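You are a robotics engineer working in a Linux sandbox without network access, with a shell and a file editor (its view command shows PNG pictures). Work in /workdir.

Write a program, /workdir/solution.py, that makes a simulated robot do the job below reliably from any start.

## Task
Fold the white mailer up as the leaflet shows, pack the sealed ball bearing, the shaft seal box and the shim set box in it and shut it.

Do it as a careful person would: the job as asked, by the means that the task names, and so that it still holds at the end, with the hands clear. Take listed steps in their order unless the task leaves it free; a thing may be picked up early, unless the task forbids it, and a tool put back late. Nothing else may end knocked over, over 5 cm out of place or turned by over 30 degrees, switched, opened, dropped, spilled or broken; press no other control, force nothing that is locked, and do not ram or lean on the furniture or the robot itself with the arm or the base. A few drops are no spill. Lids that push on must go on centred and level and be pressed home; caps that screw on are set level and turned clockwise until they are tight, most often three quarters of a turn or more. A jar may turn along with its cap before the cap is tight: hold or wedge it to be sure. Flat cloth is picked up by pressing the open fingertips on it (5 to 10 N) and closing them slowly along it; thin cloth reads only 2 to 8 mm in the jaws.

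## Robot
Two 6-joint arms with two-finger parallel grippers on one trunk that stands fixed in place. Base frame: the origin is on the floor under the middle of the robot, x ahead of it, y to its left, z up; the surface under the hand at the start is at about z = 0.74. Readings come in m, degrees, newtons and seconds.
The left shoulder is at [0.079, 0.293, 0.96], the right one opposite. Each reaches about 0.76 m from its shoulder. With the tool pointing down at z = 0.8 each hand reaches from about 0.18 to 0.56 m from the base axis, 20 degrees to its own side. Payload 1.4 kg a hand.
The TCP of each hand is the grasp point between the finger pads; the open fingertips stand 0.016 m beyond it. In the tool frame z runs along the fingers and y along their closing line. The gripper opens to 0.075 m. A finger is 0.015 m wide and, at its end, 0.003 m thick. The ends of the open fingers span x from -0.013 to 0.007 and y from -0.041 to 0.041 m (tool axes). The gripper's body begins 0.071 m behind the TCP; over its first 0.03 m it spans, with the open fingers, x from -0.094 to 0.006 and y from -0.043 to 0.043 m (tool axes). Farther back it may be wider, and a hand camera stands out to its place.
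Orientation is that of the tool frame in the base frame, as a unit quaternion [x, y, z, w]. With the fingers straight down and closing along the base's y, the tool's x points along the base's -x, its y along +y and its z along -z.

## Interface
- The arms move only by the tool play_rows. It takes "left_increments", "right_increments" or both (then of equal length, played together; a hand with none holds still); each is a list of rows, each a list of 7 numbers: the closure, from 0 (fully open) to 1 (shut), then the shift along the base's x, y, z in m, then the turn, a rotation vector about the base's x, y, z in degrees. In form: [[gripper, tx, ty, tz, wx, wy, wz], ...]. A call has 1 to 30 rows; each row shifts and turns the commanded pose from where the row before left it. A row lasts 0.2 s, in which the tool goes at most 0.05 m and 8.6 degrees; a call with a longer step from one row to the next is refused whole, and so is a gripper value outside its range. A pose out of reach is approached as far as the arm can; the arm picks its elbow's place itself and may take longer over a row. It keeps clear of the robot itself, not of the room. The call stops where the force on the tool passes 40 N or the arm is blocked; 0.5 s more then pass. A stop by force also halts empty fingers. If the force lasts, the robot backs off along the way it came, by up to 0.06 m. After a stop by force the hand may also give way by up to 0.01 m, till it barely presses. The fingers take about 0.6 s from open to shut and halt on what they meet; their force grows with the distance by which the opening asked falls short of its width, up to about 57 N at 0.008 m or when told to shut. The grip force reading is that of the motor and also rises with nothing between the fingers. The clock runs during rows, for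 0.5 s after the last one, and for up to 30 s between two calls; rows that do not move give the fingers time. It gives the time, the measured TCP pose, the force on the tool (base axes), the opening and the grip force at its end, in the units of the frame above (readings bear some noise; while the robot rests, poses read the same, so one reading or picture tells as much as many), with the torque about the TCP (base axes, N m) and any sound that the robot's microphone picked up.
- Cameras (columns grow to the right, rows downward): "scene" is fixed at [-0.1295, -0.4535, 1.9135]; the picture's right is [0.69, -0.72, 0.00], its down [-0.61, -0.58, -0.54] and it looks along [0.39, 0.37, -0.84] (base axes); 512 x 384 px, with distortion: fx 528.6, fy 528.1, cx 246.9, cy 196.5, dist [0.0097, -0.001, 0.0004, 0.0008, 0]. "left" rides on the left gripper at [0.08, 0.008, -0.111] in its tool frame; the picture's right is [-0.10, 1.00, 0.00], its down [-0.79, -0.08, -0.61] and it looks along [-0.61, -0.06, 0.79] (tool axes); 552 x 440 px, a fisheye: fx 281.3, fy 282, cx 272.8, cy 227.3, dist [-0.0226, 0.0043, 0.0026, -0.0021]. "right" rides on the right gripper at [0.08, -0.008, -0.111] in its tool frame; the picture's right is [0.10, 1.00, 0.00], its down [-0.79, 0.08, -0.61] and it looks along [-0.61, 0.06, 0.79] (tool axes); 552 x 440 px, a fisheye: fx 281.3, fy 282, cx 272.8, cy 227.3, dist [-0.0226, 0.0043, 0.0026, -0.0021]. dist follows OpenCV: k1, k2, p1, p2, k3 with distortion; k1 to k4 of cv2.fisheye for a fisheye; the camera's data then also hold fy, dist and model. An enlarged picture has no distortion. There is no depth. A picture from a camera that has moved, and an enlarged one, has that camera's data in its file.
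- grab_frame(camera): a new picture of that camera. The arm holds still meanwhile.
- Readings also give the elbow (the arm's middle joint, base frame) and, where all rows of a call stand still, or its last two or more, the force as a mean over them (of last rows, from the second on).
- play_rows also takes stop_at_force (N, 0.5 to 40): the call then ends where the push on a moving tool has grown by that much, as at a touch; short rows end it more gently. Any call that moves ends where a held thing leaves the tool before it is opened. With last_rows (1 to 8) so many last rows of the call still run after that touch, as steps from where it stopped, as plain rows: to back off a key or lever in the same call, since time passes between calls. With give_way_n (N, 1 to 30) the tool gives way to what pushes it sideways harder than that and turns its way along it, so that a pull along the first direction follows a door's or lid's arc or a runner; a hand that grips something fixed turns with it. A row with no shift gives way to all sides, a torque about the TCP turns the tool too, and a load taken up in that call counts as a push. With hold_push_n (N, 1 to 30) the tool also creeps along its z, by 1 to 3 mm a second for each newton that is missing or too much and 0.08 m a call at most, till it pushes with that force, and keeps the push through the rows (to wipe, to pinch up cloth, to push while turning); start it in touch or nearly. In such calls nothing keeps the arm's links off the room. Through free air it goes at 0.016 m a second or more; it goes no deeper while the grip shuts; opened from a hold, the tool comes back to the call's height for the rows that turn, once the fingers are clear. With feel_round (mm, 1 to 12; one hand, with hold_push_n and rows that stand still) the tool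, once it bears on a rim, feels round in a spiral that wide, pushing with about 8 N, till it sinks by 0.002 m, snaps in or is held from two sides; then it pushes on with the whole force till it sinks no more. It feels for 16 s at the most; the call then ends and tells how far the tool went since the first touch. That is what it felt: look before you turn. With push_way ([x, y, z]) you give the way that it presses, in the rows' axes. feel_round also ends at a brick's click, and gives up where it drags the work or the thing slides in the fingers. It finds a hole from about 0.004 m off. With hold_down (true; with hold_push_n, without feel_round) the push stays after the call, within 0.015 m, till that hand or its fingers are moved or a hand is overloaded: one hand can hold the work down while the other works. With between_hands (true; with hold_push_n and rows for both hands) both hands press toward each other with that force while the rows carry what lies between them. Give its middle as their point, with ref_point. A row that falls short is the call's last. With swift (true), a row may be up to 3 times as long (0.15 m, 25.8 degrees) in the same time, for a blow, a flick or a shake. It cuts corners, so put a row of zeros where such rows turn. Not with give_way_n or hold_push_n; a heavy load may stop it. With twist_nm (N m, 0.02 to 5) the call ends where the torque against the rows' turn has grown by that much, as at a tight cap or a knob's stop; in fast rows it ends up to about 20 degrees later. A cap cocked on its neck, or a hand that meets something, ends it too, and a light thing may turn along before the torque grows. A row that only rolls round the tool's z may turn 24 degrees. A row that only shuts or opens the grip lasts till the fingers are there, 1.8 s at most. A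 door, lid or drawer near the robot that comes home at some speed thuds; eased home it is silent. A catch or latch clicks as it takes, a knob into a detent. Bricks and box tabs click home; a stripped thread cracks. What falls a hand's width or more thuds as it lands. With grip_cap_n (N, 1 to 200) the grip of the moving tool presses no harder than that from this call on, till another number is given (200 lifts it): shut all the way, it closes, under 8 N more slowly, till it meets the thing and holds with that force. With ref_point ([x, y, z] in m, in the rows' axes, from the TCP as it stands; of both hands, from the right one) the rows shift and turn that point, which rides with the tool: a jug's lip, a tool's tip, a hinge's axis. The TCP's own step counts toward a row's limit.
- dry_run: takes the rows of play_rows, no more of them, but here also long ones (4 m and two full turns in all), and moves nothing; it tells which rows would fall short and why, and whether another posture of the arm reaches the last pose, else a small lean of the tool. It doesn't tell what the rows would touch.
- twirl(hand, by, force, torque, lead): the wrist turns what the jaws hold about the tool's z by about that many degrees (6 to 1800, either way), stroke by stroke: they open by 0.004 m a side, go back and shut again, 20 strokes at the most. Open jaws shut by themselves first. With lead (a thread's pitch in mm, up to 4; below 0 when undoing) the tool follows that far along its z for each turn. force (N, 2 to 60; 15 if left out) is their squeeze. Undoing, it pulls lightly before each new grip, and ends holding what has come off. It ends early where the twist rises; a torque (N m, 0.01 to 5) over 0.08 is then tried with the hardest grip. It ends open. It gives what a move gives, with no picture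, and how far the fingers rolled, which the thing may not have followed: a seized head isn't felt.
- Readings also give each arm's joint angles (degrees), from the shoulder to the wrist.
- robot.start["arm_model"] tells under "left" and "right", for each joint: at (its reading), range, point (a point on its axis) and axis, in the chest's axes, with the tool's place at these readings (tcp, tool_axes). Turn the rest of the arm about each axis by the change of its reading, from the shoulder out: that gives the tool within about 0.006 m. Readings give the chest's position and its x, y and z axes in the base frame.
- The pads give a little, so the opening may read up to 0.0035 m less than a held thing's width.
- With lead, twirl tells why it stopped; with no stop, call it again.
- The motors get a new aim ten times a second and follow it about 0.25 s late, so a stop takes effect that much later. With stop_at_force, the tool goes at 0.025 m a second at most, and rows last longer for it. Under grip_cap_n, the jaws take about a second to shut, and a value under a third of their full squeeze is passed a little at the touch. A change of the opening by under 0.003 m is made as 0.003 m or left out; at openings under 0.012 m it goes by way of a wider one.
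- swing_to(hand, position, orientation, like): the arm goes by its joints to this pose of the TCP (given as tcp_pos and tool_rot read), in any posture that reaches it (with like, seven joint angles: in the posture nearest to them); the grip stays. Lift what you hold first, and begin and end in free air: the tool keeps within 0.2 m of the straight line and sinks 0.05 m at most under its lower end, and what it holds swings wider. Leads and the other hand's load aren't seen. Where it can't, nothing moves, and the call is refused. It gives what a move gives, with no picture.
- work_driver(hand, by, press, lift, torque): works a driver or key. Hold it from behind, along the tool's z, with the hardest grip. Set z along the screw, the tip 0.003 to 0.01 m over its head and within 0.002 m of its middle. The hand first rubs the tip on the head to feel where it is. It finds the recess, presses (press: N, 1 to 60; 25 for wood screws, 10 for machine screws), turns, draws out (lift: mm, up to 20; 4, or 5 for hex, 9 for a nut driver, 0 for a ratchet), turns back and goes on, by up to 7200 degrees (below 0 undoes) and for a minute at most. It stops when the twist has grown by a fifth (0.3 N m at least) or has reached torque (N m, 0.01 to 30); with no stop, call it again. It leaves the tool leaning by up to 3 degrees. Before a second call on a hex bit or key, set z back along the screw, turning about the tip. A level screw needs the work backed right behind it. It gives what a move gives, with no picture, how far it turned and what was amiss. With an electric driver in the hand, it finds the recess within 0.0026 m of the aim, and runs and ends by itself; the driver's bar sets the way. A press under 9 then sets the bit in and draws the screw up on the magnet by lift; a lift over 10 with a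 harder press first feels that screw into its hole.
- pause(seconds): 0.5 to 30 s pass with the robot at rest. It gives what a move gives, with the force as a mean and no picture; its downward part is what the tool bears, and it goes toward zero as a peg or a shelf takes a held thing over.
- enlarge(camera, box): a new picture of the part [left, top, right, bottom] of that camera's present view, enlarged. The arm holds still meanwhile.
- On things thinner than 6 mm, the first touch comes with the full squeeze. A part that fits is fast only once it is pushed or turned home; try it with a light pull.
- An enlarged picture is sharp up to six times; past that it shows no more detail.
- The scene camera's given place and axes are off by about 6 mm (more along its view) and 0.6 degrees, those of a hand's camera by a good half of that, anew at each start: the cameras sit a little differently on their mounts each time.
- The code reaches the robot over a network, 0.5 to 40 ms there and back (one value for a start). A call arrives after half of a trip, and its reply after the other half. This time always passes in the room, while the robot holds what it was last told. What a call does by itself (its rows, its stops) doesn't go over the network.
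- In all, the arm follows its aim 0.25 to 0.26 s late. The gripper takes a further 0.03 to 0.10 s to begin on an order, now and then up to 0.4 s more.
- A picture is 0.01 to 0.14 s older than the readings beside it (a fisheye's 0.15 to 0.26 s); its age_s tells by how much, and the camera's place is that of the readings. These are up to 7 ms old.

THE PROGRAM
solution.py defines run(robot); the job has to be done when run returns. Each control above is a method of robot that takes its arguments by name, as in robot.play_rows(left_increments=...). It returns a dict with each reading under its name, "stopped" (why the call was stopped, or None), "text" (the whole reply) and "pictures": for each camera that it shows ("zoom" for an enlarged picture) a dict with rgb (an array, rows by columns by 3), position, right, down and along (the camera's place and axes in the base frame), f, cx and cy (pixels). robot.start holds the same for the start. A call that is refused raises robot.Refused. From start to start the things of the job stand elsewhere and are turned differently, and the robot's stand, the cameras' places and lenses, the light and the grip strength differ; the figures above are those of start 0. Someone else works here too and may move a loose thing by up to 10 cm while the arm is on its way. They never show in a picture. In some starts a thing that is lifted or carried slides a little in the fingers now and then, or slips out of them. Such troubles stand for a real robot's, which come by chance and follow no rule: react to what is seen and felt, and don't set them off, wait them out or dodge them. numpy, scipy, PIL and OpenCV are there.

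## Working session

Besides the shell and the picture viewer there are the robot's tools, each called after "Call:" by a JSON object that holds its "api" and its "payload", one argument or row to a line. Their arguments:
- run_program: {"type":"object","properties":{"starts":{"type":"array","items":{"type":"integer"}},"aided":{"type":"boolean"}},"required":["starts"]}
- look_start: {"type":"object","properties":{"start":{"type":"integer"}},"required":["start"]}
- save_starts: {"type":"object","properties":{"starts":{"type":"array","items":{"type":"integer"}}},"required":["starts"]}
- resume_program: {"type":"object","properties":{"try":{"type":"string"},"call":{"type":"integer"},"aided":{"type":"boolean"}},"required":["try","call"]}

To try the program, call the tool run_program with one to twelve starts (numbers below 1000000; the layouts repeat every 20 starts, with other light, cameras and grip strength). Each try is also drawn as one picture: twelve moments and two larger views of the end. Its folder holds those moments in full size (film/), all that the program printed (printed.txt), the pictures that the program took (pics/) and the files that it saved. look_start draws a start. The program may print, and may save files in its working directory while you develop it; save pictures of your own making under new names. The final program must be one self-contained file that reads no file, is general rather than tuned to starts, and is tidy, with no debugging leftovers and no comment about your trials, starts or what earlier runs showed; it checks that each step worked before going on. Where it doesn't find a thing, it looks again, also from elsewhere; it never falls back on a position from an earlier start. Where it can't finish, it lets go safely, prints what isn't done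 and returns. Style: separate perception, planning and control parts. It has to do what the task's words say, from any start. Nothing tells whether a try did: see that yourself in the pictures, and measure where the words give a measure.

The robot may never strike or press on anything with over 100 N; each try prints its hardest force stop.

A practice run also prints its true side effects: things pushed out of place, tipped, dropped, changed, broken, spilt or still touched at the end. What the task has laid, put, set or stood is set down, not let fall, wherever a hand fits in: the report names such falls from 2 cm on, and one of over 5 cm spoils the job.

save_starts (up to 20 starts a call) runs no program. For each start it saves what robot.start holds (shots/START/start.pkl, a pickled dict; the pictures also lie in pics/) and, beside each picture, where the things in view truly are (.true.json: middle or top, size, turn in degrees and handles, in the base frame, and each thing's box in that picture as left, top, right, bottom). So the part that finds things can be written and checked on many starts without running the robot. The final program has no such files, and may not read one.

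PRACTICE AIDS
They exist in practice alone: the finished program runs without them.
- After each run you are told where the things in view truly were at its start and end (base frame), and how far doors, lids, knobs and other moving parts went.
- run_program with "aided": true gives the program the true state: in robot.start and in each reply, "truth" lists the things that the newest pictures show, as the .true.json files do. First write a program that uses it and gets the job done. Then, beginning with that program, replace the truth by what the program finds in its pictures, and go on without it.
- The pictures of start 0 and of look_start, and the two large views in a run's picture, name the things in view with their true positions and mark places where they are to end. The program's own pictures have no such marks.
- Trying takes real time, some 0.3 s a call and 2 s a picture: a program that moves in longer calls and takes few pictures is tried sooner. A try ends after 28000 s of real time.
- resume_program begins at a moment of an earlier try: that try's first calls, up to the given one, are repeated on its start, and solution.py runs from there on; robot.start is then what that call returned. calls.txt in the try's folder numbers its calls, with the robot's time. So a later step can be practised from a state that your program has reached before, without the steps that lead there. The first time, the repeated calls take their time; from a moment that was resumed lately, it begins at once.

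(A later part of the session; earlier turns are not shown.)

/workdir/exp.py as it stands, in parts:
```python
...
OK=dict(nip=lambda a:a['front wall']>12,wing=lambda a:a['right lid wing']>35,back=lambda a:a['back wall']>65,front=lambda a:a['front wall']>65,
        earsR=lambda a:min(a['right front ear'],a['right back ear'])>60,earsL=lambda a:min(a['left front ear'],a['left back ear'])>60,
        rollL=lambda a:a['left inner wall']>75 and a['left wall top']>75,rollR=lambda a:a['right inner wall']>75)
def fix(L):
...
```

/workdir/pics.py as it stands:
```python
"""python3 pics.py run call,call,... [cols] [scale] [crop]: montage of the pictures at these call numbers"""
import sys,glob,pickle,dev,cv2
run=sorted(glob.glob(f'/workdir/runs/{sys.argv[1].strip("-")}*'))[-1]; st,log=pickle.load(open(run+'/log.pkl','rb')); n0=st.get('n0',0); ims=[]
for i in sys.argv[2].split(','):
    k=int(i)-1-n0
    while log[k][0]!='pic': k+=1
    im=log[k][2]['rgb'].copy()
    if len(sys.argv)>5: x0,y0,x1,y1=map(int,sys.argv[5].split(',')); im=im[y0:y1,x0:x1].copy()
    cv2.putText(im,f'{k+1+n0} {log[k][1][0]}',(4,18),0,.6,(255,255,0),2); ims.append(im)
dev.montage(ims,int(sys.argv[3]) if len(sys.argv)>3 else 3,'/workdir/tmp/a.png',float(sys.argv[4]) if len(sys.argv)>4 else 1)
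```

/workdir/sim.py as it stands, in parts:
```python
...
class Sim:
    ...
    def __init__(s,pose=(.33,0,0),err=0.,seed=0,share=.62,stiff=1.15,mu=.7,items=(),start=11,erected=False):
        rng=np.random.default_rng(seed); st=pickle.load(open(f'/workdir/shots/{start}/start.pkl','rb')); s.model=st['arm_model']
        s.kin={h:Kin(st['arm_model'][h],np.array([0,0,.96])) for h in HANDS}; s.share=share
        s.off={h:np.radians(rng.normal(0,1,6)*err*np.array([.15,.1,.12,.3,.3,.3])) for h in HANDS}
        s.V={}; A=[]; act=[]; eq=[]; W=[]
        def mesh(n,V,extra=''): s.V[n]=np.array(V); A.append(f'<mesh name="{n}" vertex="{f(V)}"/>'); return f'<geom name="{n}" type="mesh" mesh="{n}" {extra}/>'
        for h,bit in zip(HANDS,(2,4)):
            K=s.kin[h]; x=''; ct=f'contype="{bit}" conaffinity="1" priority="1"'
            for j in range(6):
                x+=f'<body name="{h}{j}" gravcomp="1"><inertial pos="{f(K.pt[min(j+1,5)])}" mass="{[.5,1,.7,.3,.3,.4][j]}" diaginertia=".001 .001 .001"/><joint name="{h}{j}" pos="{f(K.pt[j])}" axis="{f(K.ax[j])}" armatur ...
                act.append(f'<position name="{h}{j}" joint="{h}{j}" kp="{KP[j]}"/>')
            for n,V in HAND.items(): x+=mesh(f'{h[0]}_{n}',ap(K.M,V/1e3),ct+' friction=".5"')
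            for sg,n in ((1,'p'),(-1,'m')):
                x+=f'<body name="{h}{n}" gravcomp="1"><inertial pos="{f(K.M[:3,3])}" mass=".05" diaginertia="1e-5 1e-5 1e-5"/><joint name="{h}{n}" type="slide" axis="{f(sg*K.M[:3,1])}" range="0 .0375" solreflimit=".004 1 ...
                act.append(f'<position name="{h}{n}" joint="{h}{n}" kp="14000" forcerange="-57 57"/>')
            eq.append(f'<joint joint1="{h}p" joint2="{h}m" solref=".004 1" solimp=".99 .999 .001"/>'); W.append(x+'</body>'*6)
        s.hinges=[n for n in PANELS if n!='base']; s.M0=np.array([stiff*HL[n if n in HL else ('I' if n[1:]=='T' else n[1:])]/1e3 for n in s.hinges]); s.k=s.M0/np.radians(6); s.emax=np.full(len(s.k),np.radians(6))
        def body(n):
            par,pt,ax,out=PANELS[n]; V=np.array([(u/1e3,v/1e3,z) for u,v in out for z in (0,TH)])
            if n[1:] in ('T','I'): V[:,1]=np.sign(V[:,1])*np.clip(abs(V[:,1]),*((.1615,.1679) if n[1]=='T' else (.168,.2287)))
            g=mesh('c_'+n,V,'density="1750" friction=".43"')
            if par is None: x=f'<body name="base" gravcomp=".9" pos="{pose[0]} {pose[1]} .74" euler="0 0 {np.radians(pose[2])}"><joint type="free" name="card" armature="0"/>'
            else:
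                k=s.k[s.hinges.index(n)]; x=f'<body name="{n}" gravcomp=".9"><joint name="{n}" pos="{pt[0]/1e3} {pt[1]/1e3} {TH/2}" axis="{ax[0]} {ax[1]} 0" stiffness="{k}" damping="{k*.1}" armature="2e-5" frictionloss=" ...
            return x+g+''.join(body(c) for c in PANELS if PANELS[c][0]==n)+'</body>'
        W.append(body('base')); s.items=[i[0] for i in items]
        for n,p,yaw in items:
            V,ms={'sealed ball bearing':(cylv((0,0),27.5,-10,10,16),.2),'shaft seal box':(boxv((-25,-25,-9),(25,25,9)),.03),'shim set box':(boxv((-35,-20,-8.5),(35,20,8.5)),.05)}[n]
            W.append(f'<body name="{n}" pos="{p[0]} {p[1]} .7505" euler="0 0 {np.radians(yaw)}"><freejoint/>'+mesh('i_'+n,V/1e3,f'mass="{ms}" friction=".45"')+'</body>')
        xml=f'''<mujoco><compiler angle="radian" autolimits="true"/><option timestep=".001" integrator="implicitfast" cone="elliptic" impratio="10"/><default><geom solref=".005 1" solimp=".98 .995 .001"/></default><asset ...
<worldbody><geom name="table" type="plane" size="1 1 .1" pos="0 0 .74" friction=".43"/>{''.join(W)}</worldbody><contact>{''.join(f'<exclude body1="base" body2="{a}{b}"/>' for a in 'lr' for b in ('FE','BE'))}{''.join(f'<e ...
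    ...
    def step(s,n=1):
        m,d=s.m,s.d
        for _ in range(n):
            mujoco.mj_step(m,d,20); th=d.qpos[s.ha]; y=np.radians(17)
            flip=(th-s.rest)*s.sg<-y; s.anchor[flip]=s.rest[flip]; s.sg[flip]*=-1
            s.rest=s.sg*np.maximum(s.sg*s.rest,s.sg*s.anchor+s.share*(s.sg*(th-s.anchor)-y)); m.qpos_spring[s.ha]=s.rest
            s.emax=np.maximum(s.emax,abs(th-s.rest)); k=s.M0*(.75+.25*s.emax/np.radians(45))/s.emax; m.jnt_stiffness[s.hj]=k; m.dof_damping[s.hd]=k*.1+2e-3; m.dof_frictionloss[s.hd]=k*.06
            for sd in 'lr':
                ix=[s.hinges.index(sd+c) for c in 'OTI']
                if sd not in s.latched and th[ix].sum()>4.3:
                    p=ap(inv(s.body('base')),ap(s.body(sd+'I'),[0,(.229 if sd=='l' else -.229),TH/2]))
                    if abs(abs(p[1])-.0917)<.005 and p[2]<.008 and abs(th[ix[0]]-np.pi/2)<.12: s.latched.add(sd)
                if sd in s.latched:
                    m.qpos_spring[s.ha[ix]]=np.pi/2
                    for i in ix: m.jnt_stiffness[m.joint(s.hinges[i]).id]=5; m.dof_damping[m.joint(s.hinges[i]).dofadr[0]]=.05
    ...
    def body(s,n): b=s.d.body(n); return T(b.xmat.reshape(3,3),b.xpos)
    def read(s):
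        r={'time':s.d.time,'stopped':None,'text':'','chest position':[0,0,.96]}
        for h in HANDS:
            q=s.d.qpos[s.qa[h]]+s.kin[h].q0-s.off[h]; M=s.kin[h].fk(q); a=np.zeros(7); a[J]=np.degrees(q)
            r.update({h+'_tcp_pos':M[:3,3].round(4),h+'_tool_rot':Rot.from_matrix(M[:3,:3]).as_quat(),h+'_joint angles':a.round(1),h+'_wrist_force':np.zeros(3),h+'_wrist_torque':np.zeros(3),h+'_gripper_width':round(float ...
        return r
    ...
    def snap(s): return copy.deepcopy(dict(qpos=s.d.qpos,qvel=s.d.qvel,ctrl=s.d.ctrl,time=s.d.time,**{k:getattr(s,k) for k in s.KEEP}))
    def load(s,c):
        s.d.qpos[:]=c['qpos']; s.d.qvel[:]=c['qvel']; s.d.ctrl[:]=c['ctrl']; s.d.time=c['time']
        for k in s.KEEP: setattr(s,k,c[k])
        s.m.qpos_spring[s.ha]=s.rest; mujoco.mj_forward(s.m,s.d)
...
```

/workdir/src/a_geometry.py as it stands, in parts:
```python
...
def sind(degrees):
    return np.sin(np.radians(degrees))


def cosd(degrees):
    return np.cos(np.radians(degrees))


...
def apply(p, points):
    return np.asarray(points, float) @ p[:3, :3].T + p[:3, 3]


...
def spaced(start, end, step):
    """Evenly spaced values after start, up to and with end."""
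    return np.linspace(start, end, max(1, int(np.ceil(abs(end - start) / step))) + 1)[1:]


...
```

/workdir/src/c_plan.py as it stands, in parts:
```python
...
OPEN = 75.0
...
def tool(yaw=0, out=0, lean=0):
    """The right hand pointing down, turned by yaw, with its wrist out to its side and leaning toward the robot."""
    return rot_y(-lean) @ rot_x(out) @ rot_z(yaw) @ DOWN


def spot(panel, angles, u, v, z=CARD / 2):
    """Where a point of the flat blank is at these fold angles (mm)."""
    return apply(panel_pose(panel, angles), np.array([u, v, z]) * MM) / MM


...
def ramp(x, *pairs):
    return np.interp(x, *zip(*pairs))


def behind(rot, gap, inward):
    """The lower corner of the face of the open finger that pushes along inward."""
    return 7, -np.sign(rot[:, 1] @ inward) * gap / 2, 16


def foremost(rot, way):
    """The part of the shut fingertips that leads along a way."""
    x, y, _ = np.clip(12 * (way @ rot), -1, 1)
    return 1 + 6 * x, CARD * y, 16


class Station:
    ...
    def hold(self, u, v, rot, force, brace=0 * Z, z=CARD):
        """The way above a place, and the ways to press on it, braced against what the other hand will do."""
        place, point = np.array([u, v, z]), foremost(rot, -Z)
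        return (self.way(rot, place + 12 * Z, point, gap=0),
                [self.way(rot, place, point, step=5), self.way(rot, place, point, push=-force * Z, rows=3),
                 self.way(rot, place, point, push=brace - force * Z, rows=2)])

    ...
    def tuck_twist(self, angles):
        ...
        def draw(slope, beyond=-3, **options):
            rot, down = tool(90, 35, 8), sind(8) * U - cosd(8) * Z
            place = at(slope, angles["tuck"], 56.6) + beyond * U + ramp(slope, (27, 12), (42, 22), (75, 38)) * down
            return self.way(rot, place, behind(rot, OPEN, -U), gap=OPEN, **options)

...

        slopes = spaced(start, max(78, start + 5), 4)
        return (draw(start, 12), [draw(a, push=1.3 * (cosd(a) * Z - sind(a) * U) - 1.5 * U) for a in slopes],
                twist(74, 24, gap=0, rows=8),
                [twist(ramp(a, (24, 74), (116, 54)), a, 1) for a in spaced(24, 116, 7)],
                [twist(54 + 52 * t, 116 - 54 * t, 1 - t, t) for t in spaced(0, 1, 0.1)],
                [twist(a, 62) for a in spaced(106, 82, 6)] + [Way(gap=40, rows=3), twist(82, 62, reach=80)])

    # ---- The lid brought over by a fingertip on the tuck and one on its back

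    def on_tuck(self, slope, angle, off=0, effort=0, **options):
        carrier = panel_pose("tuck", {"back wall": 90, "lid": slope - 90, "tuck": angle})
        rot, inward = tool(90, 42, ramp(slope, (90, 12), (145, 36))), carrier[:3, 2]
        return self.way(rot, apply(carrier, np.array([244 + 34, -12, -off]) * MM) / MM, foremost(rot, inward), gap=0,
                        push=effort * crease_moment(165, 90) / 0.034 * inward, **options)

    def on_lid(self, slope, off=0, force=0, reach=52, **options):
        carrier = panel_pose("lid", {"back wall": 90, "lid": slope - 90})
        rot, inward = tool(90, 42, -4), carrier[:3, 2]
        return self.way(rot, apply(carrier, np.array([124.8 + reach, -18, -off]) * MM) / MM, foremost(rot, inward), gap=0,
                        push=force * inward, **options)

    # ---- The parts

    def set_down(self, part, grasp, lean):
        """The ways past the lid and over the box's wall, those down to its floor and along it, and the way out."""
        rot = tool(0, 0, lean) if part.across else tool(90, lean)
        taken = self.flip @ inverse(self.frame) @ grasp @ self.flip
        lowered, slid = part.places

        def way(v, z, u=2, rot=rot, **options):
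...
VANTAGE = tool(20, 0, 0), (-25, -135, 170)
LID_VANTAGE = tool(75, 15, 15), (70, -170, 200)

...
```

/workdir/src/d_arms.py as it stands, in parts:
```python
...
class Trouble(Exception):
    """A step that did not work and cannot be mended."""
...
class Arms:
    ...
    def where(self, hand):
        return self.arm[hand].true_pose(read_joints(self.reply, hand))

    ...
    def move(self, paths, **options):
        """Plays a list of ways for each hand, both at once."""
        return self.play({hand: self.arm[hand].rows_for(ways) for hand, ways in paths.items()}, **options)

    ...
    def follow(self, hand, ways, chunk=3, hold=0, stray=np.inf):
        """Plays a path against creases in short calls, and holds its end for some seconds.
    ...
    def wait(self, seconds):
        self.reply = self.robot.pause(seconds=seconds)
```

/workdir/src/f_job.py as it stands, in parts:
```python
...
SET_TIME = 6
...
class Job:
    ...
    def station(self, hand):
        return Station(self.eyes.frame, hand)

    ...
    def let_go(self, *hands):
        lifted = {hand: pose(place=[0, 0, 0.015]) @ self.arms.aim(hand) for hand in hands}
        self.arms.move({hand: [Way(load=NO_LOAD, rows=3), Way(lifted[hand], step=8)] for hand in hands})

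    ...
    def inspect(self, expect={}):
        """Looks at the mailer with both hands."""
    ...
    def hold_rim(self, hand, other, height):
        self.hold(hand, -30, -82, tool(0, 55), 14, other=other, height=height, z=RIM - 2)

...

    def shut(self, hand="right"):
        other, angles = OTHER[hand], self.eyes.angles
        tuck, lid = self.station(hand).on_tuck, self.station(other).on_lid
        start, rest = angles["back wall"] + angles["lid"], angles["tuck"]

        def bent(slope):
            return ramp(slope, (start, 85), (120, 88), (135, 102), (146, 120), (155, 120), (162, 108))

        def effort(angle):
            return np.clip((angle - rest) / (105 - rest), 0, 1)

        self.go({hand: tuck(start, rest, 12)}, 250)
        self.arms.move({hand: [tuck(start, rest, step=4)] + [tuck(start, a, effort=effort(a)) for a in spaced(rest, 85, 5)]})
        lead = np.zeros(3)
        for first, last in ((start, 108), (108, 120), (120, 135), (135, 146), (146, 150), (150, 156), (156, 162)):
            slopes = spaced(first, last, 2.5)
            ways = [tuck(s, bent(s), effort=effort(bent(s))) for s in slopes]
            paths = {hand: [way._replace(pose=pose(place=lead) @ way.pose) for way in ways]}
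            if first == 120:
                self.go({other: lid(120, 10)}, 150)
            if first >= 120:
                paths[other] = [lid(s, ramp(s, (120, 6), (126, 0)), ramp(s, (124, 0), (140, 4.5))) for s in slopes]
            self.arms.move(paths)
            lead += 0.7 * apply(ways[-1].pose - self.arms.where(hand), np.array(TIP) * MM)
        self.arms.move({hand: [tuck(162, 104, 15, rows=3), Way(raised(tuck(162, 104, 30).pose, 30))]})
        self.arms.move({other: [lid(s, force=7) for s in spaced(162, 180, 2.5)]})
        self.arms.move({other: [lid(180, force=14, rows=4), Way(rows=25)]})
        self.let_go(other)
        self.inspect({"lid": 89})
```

View /workdir/tmp/a.png

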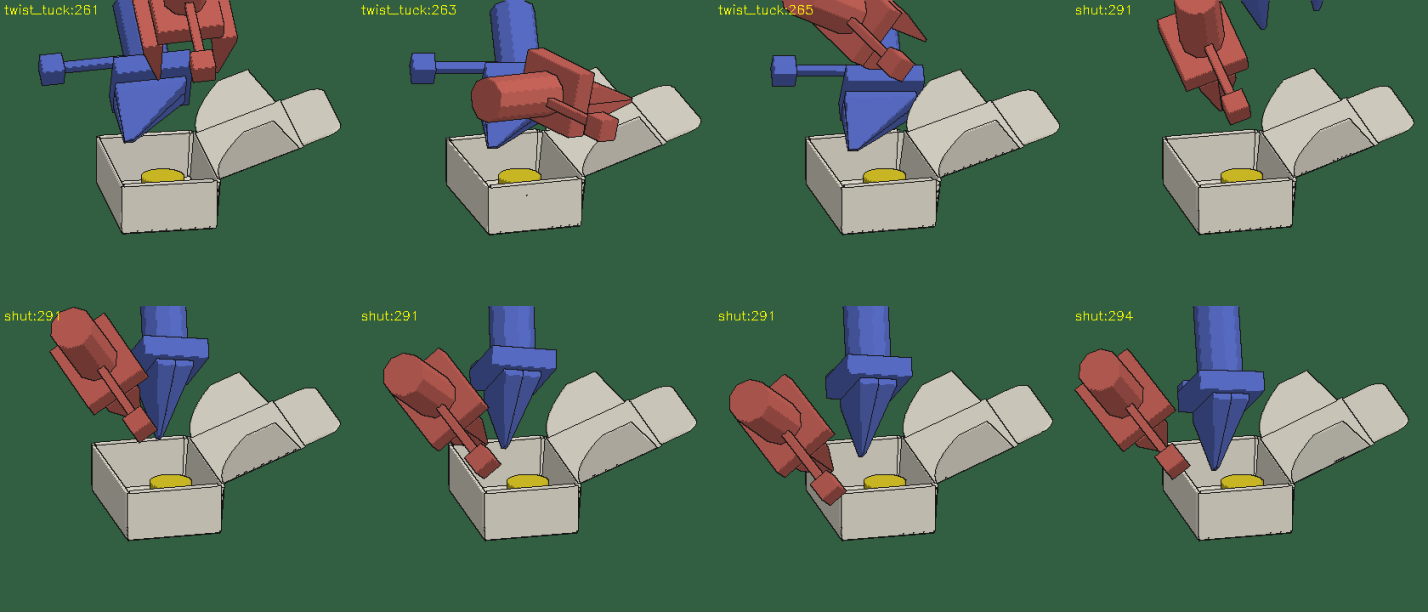

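```bash
cd /workdir && python3 - <<'E'
p='sim.py'; s=open(p).read()
s=s.replace('impratio="10"/>','impratio="10" noslip_iterations="{4 if erected else 0}"/>')
s=s.replace("ix=[s.hinges.index(sd+c) for c in 'OTI']\n","ix=[s.hinges.index(sd+c) for c in 'OTI']+([s.hinges.index(c) for c in('F','B',sd+'FE',sd+'BE')] if len(s.latched)==2 else [])\n")
open(p,'w').write(s)
p='src/c_plan.py'; s=open(p).read()
s=s.replace("rot, down = tool(90, 35, 8), sind(8) * U - cosd(8) * Z","rot, down = tool(90, 35, 4), sind(4) * U - cosd(4) * Z").replace("(27, 12), (42, 22), (75, 38)","(27, 17), (42, 24), (75, 38)")
open(p,'w').write(s)
p='exp.py'; s=open(p).read()
s=s.replace("rollR=lambda a:a['right inner wall']>75)","rollR=lambda a:a['right inner wall']>75,tuck=lambda a:a['tuck']>45)")
open(p,'w').write(s)
E
time python3 exp.py shim wingR -q | cut -c1-220 | grep -v REACH | tail -1; python3 exp.py tuck shut -v=80,20 | sed 's/b|i_[a-z ]*:[0-9]*//g' | cut -c1-250
```

```text
== wingR done: call 64 t=160 BW=90 FW=90 LBE=90 LFE=90 LIW=90 LLW=75 LOW=90 LWT=90 L=-63 RBE=90 RFE=90 RIW=90 RLW=78 ROW=90 RWT=90 box=355,6,0,y-1,t0 ball=8,52,13 seal=11,-5,12 set=13,-52,11
-- tuck
[65] go l(-31,81,77) e(-1,0,-1) w-0 r(193,-15,125) e(-1,0,-3) w75    REACH {'right': (0.002, [25, 61, 27, 71, 61, -60])}
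[69] hold l(-22,81,64) e(8,0,-2) w-0 L=-67 box=360,7,0,y-1,t0 set=13,-51,11   lT|lp:18
[71] 261 r(46,-16,197) e(-14,-1,-3) w75 BW=92 L=-10 RLW=76 box=355,10,0,y-2,t0 ball=7,51,13 seal=11,-6,12 set=13,-52,11 lT|lp:18 T|rm:4  
[73] 262 r(88,-16,194) e(-3,4,-3) w-0 L=-14 T=19 box=359,11,0,y-1,t0 ball=8,50,12 seal=11,-8,12 set=13,-54,11 lT|lp:17   T|rm:9 T|rp:6
[75] 263 r(110,-15,169) e(-4,5,4) w2 BW=90 L=-30 T=112 box=350,15,0,y-3,t0 ball=24,42,13 seal=31,-17,12 set=24,-66,11 lT|lp:22 T|rp:84 T|rm:80    B|i_shim set box:1
[77] 264 r(8,-13,180) e(-3,7,-3) w2 BW=93 LLW=95 L=14 T=59 box=348,15,0,y-4,t0 ball=28,39,13 seal=33,-21,12 set=23,-70,11 lT|lp:18 T|rp:61 T|rm:62    lW|lm:3
[79] 265 r(13,-20,229) e(-0,-0,-1) w40 BW=90 LLW=77 L=-26 box=337,20,0,y-3,t0 ball=31,39,12 seal=34,-20,12 set=25,-70,11 lT|lp:17 T|rp:59 T|rm:58    lW|lm:1
[80] let_go l(-32,82,80) e(-2,1,-1) w-0 LLW=81 L=-29 box=335,20,0,y-3,t0 ball=32,39,13 seal=35,-20,12 set=26,-70,11 lT|lp:6 
[81] inspect l(70,170,200) e(-0,0,-0) w75 r(69,-172,198) e(-1,-2,-2) w75 LLW=78   lW|lm:1
== tuck done: call 81 t=193 BW=90 FW=90 LBE=90 LFE=90 LIW=90 LLW=78 LOW=90 LWT=90 L=-29 RBE=90 RFE=90 RIW=90 RLW=75 ROW=90 RWT=90 T=59 box=335,20,0,y-3,t0 ball=32,39,13 seal=35,-20,12 set=26,-70,11
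-- shut
[82] go r(116,-7,206) e(-1,1,-2) w-0   
[87] 281 r(91,-8,193) e(-4,-1,0) w-0 L=-26 T=83 set=25,-70,11   T|rp:4
[89] 291 r(-5,-8,176) e(2,-1,1) w-0 BW=92 L=16 T=87 seal=34,-20,12 set=24,-70,11 T|rp:4  
[91] 291 r(-17,-6,169) e(17,1,13) w-0 L=18 RLW=74 T=93 box=334,21,0,y-3,t0 seal=34,-21,12 set=25,-71,11 T|rp:4   rT|rW:15 lT|lW:3
[92] go l(46,13,121) e(-3,-0,2) w-0  T|rp:4   rT|rW:12 T|l_palm:3
[97] 291 r(-47,-25,106) e(12,-17,-8) w-0 l(45,13,124) e(16,-1,18) w-0 LLW=75 RLW=72 RWT=92 T=69 box=333,21,0,y-3,t0 seal=34,-20,12 set=25,-70,11 T|l_palm:11 T|rp:3   rT|rW:27 T|rm:3 lT|lW:18
[99] 291 r(-33,-4,113) e(24,-7,12) w-0 l(42,13,125) e(20,-1,26) w-0 LLW=72 LWT=92 RLW=68 box=331,21,0,y-3,t0 seal=35,-20,12 T|l_palm:16 L|lm:5   lT|lW:27 rT|rW:33
[101] 291 r(-44,-5,98) e(24,-6,13) w-0 l(42,12,125) e(22,-2,30) w-0 ROW=88 ball=31,40,13 seal=34,-20,12 T|l_palm:19 L|lm:4   lT|lW:28 rT|rW:33
[103] 291 r(-49,-5,85) e(25,-4,16) w-0 l(40,12,124) e(23,-2,33) w-0 LOW=88 RLW=66 box=330,21,0,y-3,t0 ball=32,39,13 T|l_palm:21 L|lm:4   lT|lW:30 rT|rW:34 WARN {'plank right'}
[105] 291 r(-59,-8,67) e(24,-6,13) w-0 l(40,12,124) e(25,-2,38) w-0 LLW=70 T|l_palm:25 L|lm:8   lT|lW:33 rT|rW:35 WARN {'plank right'}
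[107] 293 r(-90,-8,100) e(0,-1,-1) w-0 box=329,21,0,y-3,t0 T|l_palm:30 L|lm:7   lT|lW:33 rT|rW:34 WARN {'plank right'}
[109] 294 l(40,10,125) e(32,-3,55) w-0 LLW=68 L=20 RLW=63 seal=34,-21,12 set=24,-71,11 T|l_palm:44 L|lm:12   lT|lW:42 rT|rW:42 WARN {'plank right'}
[111] 295 l(40,10,125) e(32,-4,55) w-0 RWT=94 T=67 box=327,20,0,y-4,t0 ball=31,39,13 seal=34,-20,12 set=24,-70,11 T|l_palm:52   lT|lW:45 rT|rW:57 WARN {'plank right'}
[112] let_go l(41,8,127) e(33,-5,42) w-0 LLW=71 L=18 T=71 seal=33,-20,12 T|l_palm:44   lT|lW:39 rT|rW:55 WARN {'plank right'}
[113] inspect l(70,171,201) e(0,1,1) w75 r(70,-171,199) e(-0,-1,-1) w75 BW=90 LLW=73 LOW=90 LWT=90 L=-26 RLW=65 ROW=90 RWT=90 T=61 box=311,20,0,y9,t0 ball=32,40,13 seal=33,-19,12 set=23,-70,11 T|l_palm:2 L|lm:4    lT|lW:4 rT|rW:28 rW|rm:2 WARN {'plan
== shut done: call 113 t=236 BW=90 FW=90 LBE=90 LFE=90 LIW=90 LLW=73 LOW=90 LWT=90 L=-26 RBE=90 RFE=90 RIW=90 RLW=65 ROW=90 RWT=90 T=61 box=311,20,0,y9,t0 ball=32,40,13 seal=33,-19,12 set=23,-70,11
real	0m32.727s
user	0m31.657s
sys	0m0.122s
```

View /workdir/tmp/a.png

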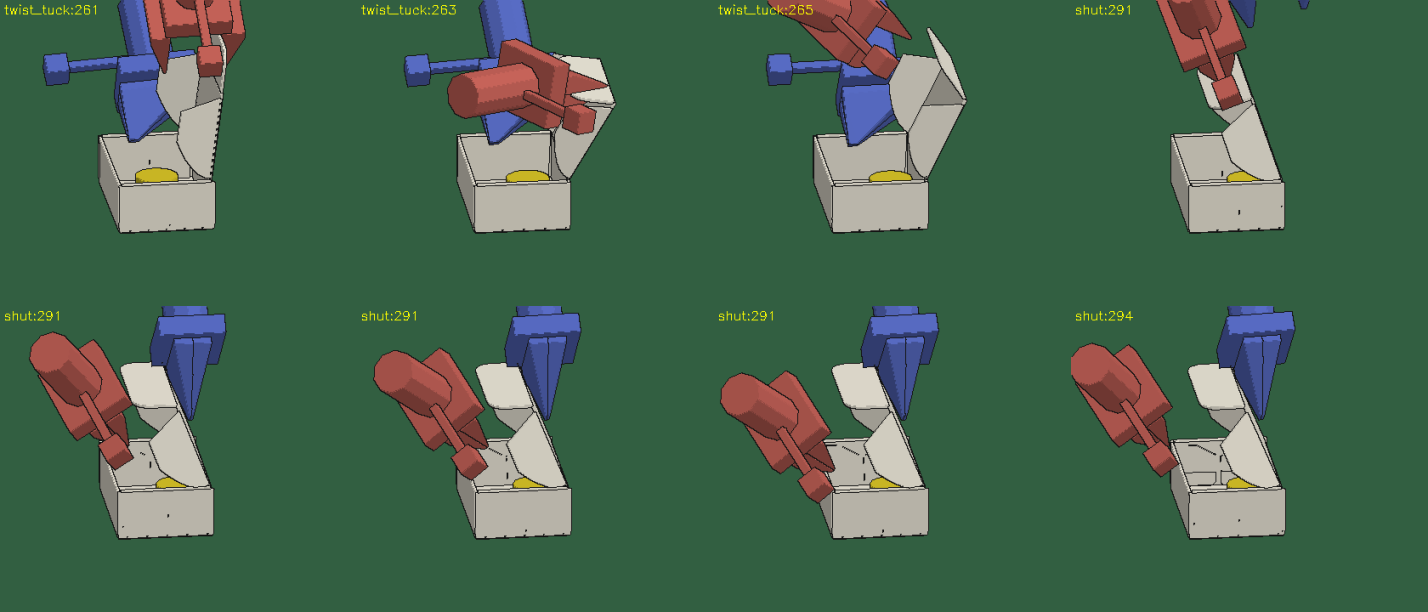

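```bash
cd /workdir && sed -i "s/UPTO='wingR'; WATCH=.*/UPTO='shut'; WATCH=dict(tuck='other',shut='other')/" exp.py && python3 - <<'E'
p='/workdir/src/f_job.py'; s=open(p).read()
s=s.replace('''            lead += 0.7 * apply(ways[-1].pose - self.arms.where(hand), np.array(TIP) * MM)
''','''            lead += 0.7 * apply(ways[-1].pose - self.arms.where(hand), np.array(TIP) * MM)
            if np.linalg.norm(lead) > 14 * MM:
                raise Trouble("the lid jams")
''')
open(p,'w').write(s)
E
```

```text
(no output)
```

Call:
{"api": "resume_program", "payload": {
  "try": "049_start11",
  "call": 352,
  "aided": true
}}

```text
start 11: the program ran to its end; ended at 740 s after 39 calls; force stops 0; side effects: kit mailer lid is still touched; picture: runs/050_start11/film.png
truly, at the start (base frame, m): white mailer middle [0.331, -0.001, 0.741], turned -90.0 degrees; sealed ball bearing middle [0.477, 0.334, 0.75], turned -121.0 degrees; white mailer inside top [0.335, -0.001, 0.743], turned -90.0 degrees; shaft seal box middle [0.584, -0.193, 0.749], turned -78.0 degrees; shim set box middle [0.42, -0.291, 0.748], turned 17.0 degrees; white mailer right outer wall middle [0.331, -0.131, 0.741], turned to 0.0 degrees (shut 90.0, open 0.0); white mailer right wall top middle [0.331, -0.166, 0.741], turned to 0.0 degrees (shut 90.0, open 0.0); white mailer right front ear middle [0.239, -0.123, 0.741], turned to -0.0 degrees (shut 90.0, open 0.0); white mailer right inner wall middle [0.331, -0.2, 0.741], turned to 0.0 degrees (shut 90.0, open 0.0); white mailer right back ear middle [0.423, -0.123, 0.741], turned to 0.0 degrees (shut 90.0, open 0.0); white mailer left front ear middle [0.24, 0.122, 0.741], turned to -0.0 degrees (shut 90.0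, open 0.0); white mailer front wall middle [0.238, -0.001, 0.741], turned to 0.0 degrees (shut 90.0, open 0.0); white mailer left outer wall middle [0.331, 0.129, 0.741], turned to 0.0 degrees (shut 90.0, open 0.0); white mailer left wall top middle [0.331, 0.164, 0.741], turned to 0.0 degrees (shut 90.0, open 0.0); white mailer back wall middle [0.424, -0.001, 0.741], turned to -0.0 degrees (shut 90.0, open 0.0); white mailer left inner wall middle [0.332, 0.198, 0.741], turned to 0.0 degrees (shut 90.0, open 0.0)
truly, at the end (base frame, m): white mailer middle [0.37, 0.002, 0.741], turned -89.0 degrees; shaft seal box middle [0.369, -0.002, 0.752], turned 0.0 degrees; shim set box middle [0.364, -0.048, 0.751], turned -1.0 degrees; white mailer lid middle [0.373, 0.002, 0.823], turned to 70.9 degrees (shut 90.0, open 0.0); white mailer tuck flap middle [0.297, 0.001, 0.821], turned to 64.4 degrees (shut 90.0, open 0.0); white mailer left lid wing middle [0.364, 0.09, 0.801], turned to 88.6 degrees (shut 90.0, open 0.0); white mailer left wall top middle [0.369, 0.097, 0.804], turned to 93.0 degrees (shut 90.0, open 0.0); white mailer back wall middle [0.431, 0.003, 0.773], turned to 91.2 degrees (shut 90.0, open 0.0); white mailer left inner wall middle [0.369, 0.094, 0.773], turned to 86.3 degrees (shut 90.0, open 0.0); white mailer left outer wall middle [0.369, 0.101, 0.773], turned to 89.6 degrees (shut 90.0, open 0.0); white mailer front wall middle [0.308, 0.001, 0.773], turned to 89.4 degrees (shut 90.0, open 0.0); white mailer right lid wing middle [0.366, -0.085, 0.801], turned to 88.6 degrees (shut 90.0, open 0.0); white mailer right wall top middle [0.371, -0.093, 0.805], turned to 88.6 degrees (shut 90.0, open 0.0); white mailer right front ear middle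 [0.337, -0.093, 0.772], turned to 89.5 degrees (shut 90.0, open 0.0); white mailer right outer wall middle [0.371, -0.096, 0.773], turned to 89.6 degrees (shut 90.0, open 0.0); leaflet middle [0.734, 0.02, 0.873], turned -90.0 degrees
truly, parts that move: white mailer right outer wall turns from 90 (shut) to 0 (open) degrees: 0 at the start, 0 to 89.6 on the way, 89.6 at the end; white mailer right wall top turns from 90 (shut) to 0 (open) degrees: 0 at the start, 0 to 88.6 on the way, 88.6 at the end; white mailer right front ear turns from 90 (shut) to 0 (open) degrees: -0 at the start, -0 to 89.5 on the way, 89.5 at the end; white mailer right inner wall turns from 90 (shut) to 0 (open) degrees: 0 at the start, 0 to 90.7 on the way, 90.7 at the end; white mailer right back ear turns from 90 (shut) to 0 (open) degrees: 0 at the start, 0 to 0 on the way, 0 at the end; white mailer left front ear turns from 90 (shut) to 0 (open) degrees: -0 at the start, -0 to 89.5 on the way, 89.5 at the end; white mailer front wall turns from 90 (shut) to 0 (open) degrees: 0 at the start, 0 to 89.4 on the way, 89.4 at the end; white mailer left outer wall turns from 90 (shut) to 0 (open) degrees: 0 at the start, 0 to 89.6 on the way, 89.6 at the end
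```

```bash
cd /workdir && sed 's/BW=89 FW=89 LBE=90 LFE=90 LIW=89//' runs/050_start11/log.txt | cut -c1-220; python3 - <<'E'
import pickle,sys; sys.path.insert(0,'/workdir')
st,log=pickle.load(open('runs/050_start11/log.pkl','rb')); print([(i+1+st['n0'],l[1][0]) for i,l in enumerate(log) if l[0]=='pic'])
E
```

```text
-- tuck
[355] go l(-31,80,78) e(-1,-1,0) w0 r(204,-14,129) e(6,2,6) w75  LLW=81 LOW=90 LWT=90 L=-64 RBE=90 RFE=90 RIW=91 RLW=79 ROW=90 RWT=89 box=367,1,0,y-1,t0 ball=-3,49,13 seal=0,-6,12 set=-6,-50,11  REACH {'right': (0.011, [
[359] hold l(-34,80,64) e(-4,-1,-1) w0  
[361] 261 r(58,-12,212) e(-4,3,13) w75 BW=91 LWT=92 L=-12 box=366,1,0,y-1,t0 ball=-2,49,13 seal=0,-5,12 set=-5,-50,11 
[363] 262 r(95,-15,211) e(1,5,14) w3 LIW=87 L=-18 T=25 
[365] 263 r(112,-14,158) e(-4,6,-7) w3 L=-44 T=121 
[367] 264 r(10,-13,189) e(-3,7,6) w3 L=8 T=70 
[369] 265 r(17,-17,237) e(2,3,7) w40 L=-14 T=62 
  LOOK[373] True m318 sp1.3 at 360,4,y-1 off -6,3,y0.3 L=-10/-15 T=61/62 LWT=90/93 LIW=90/86 1.0s
== tuck done: call 374 t=718 BW=90 FW=89 LBE=90 LFE=90 LIW=86 LLW=81 LOW=90 LWT=93 L=-15 RBE=90 RFE=90 RIW=91 RLW=79 ROW=90 RWT=89 T=62 box=366,1,0,y-1,t0 ball=-2,49,13 seal=0,-5,12 set=-5,-50,11
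-- shut
[375] go r(72,-9,219) e(-1,-1,1) w0  
[379] 281 r(51,-12,189) e(-6,-4,-8) w0 L=5 T=65 
[381] 291 r(-2,-12,172) e(5,-5,-3) w0 LLW=84 LWT=94 L=31 RLW=85 
[383] 291 r(-22,-8,164) e(13,-4,5) w0 LLW=86 L=37 RLW=87 box=358,2,0,y-3,t0 ball=-2,50,13 set=-6,-50,11 
[384] go l(49,12,121) e(1,-1,2) w0  
[389] 291 r(-50,-12,118) e(7,-9,-2) w0 l(15,18,96) e(-14,5,-10) w0 LLW=88 L=64 box=367,1,0,y0,t0 ball=-2,51,13 seal=-1,-4,12 set=-7,-50,11 
[391] 291 r(-29,-5,116) e(24,-5,16) w0 l(12,18,90) e(-10,4,-9) w0 L=71 RLW=89 box=370,2,0,y1,t0 
TROUBLE the lid jams
[(361, 'l'), (363, 'l'), (365, 'l'), (367, 'l'), (369, 'l'), (372, 'l'), (373, 'r'), (379, 'l'), (381, 'l'), (383, 'l'), (389, 'l'), (391, 'l')]
```

View /workdir/runs/050_start11/film.png

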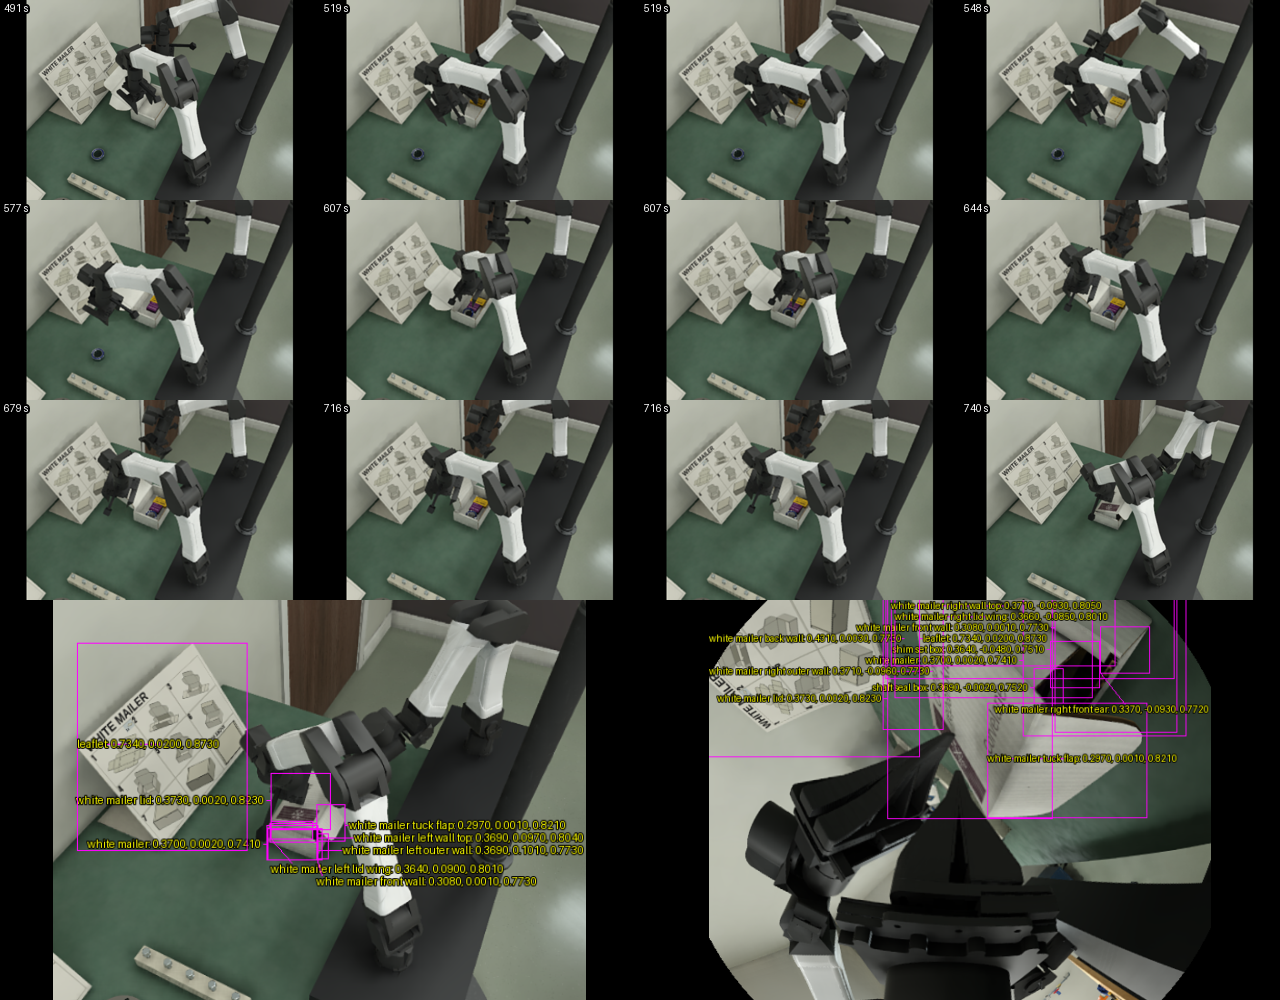

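```bash
cd /workdir && python3 pics.py 050 372,373,379,381,383,389 3 .95
```

```text
(no output)
```

View /workdir/tmp/a.png

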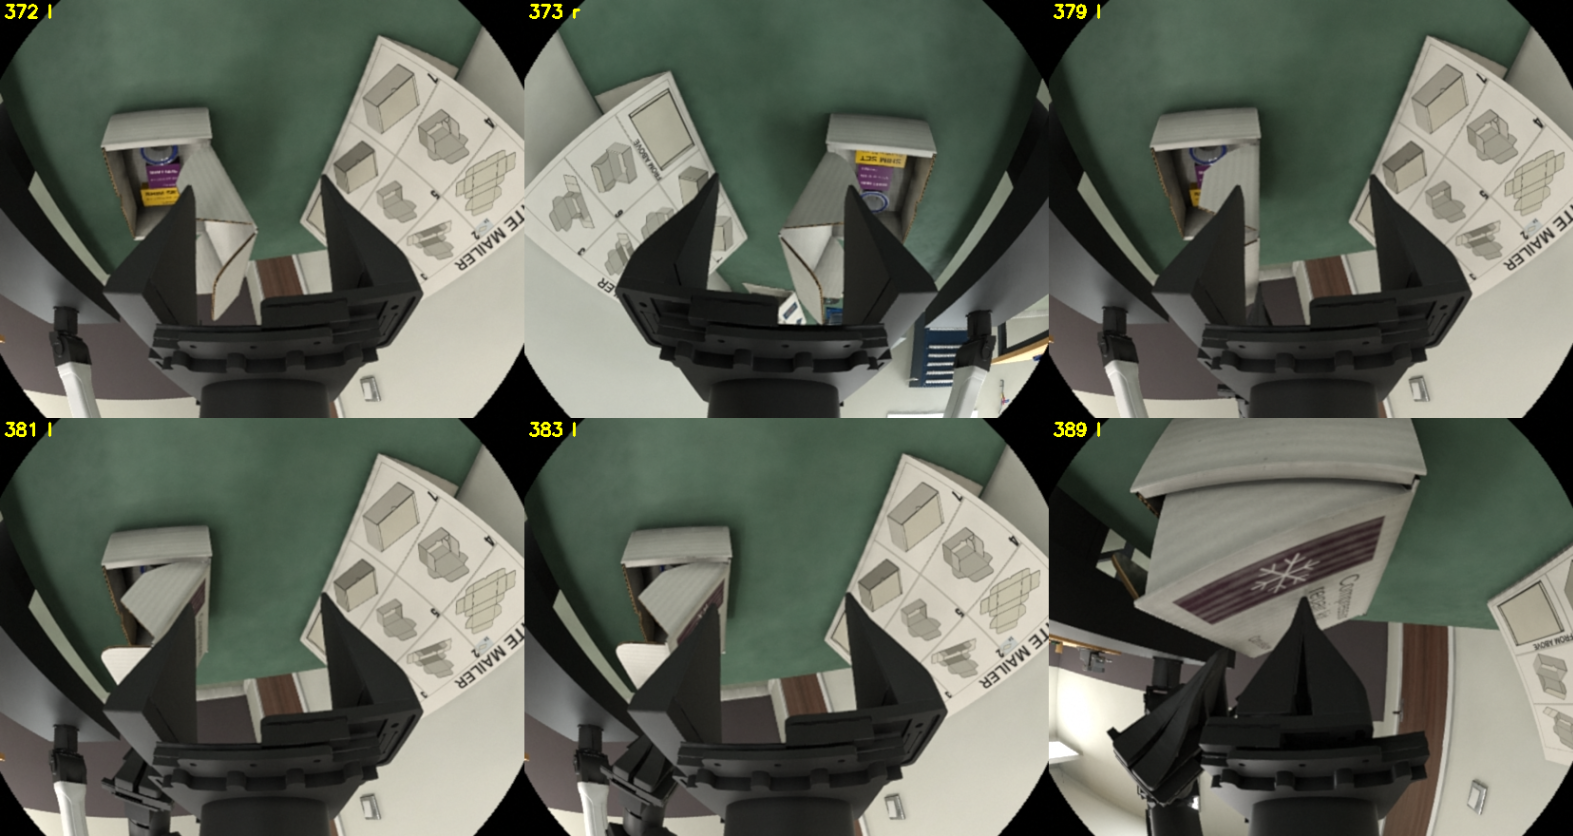

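```bash
cd /workdir
python3 - <<'E'
p='src/c_plan.py'; s=open(p).read()
i=s.index('    # ---- The lid brought over'); j=s.index('    # ---- The parts')
s=s[:i]+'''    # ---- The lid shut by the open jaws: the far finger draws it over, the near one bends the tuck in

    def lid_draw(self, start):
        """The way behind the lid's top, and the ways that draw it forward till its wings are inside the walls."""
        def way(slope, beyond=0, **options):
            rot = tool(90, 30, ramp(slope, (90, 4), (135, -10)))
            reach, off = ramp(slope, (85, (0)), (100, 17)), ramp(slope, (85, 17), (100, 0))
            place = spot("lid", {"back wall": 90, "lid": slope - 90}, 244 - reach, 0, 0) - off * Z + beyond * U
            return self.way(rot, place, behind(rot, OPEN, -U), gap=OPEN, **options)

        return way(start, 14), [way(s, push=ramp(s, (105, 2.2), (120, 3.3)) * (cosd(s) * Z - sind(s) * U)) for s in spaced(start, 135, 4)]

    def astride(self, slope, angle, on_lid, on_tuck=45, off=0, **options):
        """The fingertips on the lid and on the tuck, that far (mm) from the crease between them."""
        angles = {"back wall": 90, "lid": slope - 90, "tuck": angle}
        far, near = spot("lid", angles, 244 - on_lid, 0, 0), spot("tuck", angles, 244 + on_tuck, 0, -off)
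        span = far - near
        rot, gap = tool(90, 30, np.degrees(np.arctan2(span[2], span[0]))), min(OPEN, np.linalg.norm(span))
        return self.way(rot, far, foremost(rot, -Z) * np.array([1, 0, 1]) + behind(rot, gap, -U) * V, gap=gap, **options)

    def lid_tuck(self, rest):
        """The ways that bend the tuck, those that put its edge in behind the front wall, and those that press the lid shut."""
        def press(slope, reach, force, **options):
            rot = tool(90, 30, ramp(slope, (160, 5), (180, -4)))
            return self.way(rot, spot("lid", {"back wall": 90, "lid": slope - 90}, 244 - reach, 0, 0), behind(rot, OPEN, -U),
                            gap=OPEN, push=-force * Z, **options)

        bend = [self.astride(ramp(a, (rest, 135), (120, 147)), a, ramp(a, (rest, 17), (100, 46)), push=-3 * Z) for a in spaced(rest, 120, 5)]
        return ([self.astride(135, rest, 17, off=6, rows=4), *bend],
                [self.astride(s, ramp(s, (153, 120), (159, 112)), 46, push=-3.5 * Z) for s in spaced(147, 159, 2)],
                [press(160, 46, 4, rows=5)] + [press(s, 46, 6) for s in spaced(160, 180, 2.5)] + [press(180, 46, 14, rows=4)])

'''+s[j:]
open(p,'w').write(s)
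p='src/f_job.py'; s=open(p).read()
s=s.replace("self.hold(hand, -30, -82, tool(0, 55), 14,","self.hold(hand, -45, -84, tool(0, 55), 12,")
i=s.index('    def shut(')
s=s[:i]+'''    def shut(self, hand="right"):
        other, angles = OTHER[hand], self.eyes.angles
        beyond, draw = self.station(hand).lid_draw(angles["back wall"] + angles["lid"])
        bend, enter, press = self.station(hand).lid_tuck(angles["tuck"])
        self.hold_rim(other, beyond, 240)
        self.arms.follow(hand, draw, 5)
        self.let_go(other)
        self.arms.move({other: [self.station(other).way(*SIDE_VANTAGE, gap=OPEN)]})
        for part in (bend[:1], bend[1:4], bend[4:7], bend[7:10], bend[10:], enter[:3], enter[3:], press[:1], press[1:5], press[5:-1], press[-1:]):
            self.arms.move({hand: part})
        self.arms.wait(SET_TIME)
        self.let_go(hand)
        self.inspect({"lid": 89, "tuck": 90})
'''
open(p,'w').write(s)
p='src/c_plan.py'; s=open(p).read()
s=s.replace("LID_VANTAGE =","SIDE_VANTAGE = tool(90, 62, 0), (-20, -150, 130)\nLID_VANTAGE =")
open(p,'w').write(s)
E
cat > tmp/mk.py <<'E'
import pickle,numpy as np,sys
sys.path.insert(0,'/workdir'); from lab import *; import sim
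c,d=pickle.load(open('/workdir/ck/sim_tuck.pkl','rb')); S=sim.Sim(items=__import__('exp').ITEMS,erected=True); S.load(d)
for n,x in dict(lW=86,rW=86,L=-15,T=62).items():
    k=S.hinges.index(n); S.d.qpos[S.ha[k]]=S.rest[k]=np.radians(x)
S.d.joint('card').qpos[:]=[.365,0,.74,1,0,0,0]
for n,v in zip(S.items,(.052,-.005,-.052)): S.d.joint(S.m.body(n).jntadr[0]).qpos[:]=[.365,v,.753,1,0,0,0]
S.step(20); pickle.dump((c,S.snap()),open('/workdir/ck/sim_tuck.pkl','wb'))
E
python3 tmp/mk.py; python3 exp.py shut -v=88,8 | sed 's/b|i_[a-z ]*:[0-9]*//g; s/\(ball\|seal\|set\)=[-0-9,]*//g' | cut -c1-250
```

```text
-- shut
[82] go l(-47,83,76) e(-2,0,-1) w-0 r(70,7,159) e(-3,2,-3) w75 L=-15  
[86] hold l(-43,82,65) e(2,-1,-0) w-0 L=-17 box=367,0,0,y0,t0   lT|lp:13
[88] 274 x1.0+0 r(10,3,162) e(-10,-2,-5) w75 BW=92 L=7 box=367,-0,0,y0,t0 lT|lp:14   L|rm:1
[90] 274 x0.7-2 r(-14,3,161) e(-3,-3,-4) w75 L=19 box=366,-1,1,y-1,t0  lT|lp:13 L|rm:2  
[92] 274 x0.7-2 r(-40,2,150) e(-0,-3,-2) w75 BW=94 LLW=88 L=34 RLW=87 box=364,-2,0,y-2,t0  lT|lp:12 L|rm:3   lW|lm:1
[94] 274 x0.7-2 r(-45,2,147) e(-0,-3,-2) w75 LLW=90 L=39 box=364,-3,0,y-2,t0   lT|lp:14 lW|lm:1 L|rm:3 
[95] let_go l(-48,83,81) e(-3,0,0) w-0 LLW=93 box=361,-2,0,y-3,t0  lT|lp:10 L|rm:3  
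[97] 276 l(-21,150,129) e(-1,0,-1) w75 LLW=89 L=37 box=351,1,0,y-5,t0 L|rm:3  
[99] 278 r(-47,3,141) e(-9,-2,-2) w58 L=39 T=67 box=349,1,0,y-6,t0    L|rm:2  
[101] 278 r(-49,3,121) e(-14,-2,-5) w60 BW=92 L=47 T=83 T|rp:2 L|rm:3 
[103] 278 r(-50,4,109) e(-19,-2,-5) w61 L=55 T=86 T|rp:3 L|rm:4 
[105] 278 r(-48,1,92) e(-23,-5,-12) w57 L=66 box=354,-1,0,y-5,t0    T|rp:3 L|rm:5  
[107] 278 r(-43,0,85) e(-21,-5,-13) w48 L=72 T=90 box=364,-1,0,y-4,t0  T|rp:8   L|rm:5 F|T:3
[109] 278 r(-45,-1,72) e(-20,-6,-17) w48 L=78 T=84 box=368,-1,0,y-3,t0  T|rp:4 L|rm:5   F|T:1
[111] 278 r(-46,-1,64) e(-16,-6,-16) w53 L=82 T=77    T|rp:3 L|rm:1   F|T:1
[113] 278 r(-49,-1,84) e(-5,-6,-7) w75 L=74 T=65    T|rp:1 L|rm:3  
[115] 278 r(-53,-1,72) e(-5,-6,-9) w75 L=84 box=367,-2,0,y-4,t0   L|rm:3  
[117] 278 r(-54,-0,72) e(-5,-5,1) w75 BW=94 FW=92 L=86 box=366,-1,0,y-4,t0  L|rm:12   F|T:3 F|L:3
[119] 278 r(-54,1,73) e(-5,-4,1) w75 box=366,0,0,y-3,t0    L|rm:24   F|L:9 F|T:4
[121] let_go r(-48,7,92) e(1,1,5) w75 BW=92 FW=90 L=72 T=63 box=365,2,0,y-3,t0  L|rm:19   F|L:7 F|T:3
[122] inspect l(69,170,199) e(-1,-0,-1) w75 r(70,-171,200) e(0,-1,1) w75 BW=90 L=23 T=65 box=380,-12,0,y5,t0    T|rp:3
== shut done: call 122 t=234 BW=90 FW=90 LBE=90 LFE=90 LIW=90 LLW=89 LOW=90 LWT=90 L=23 RBE=90 RFE=90 RIW=90 RLW=88 ROW=90 RWT=90 T=65 box=380,-12,0,y5,t0   
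```

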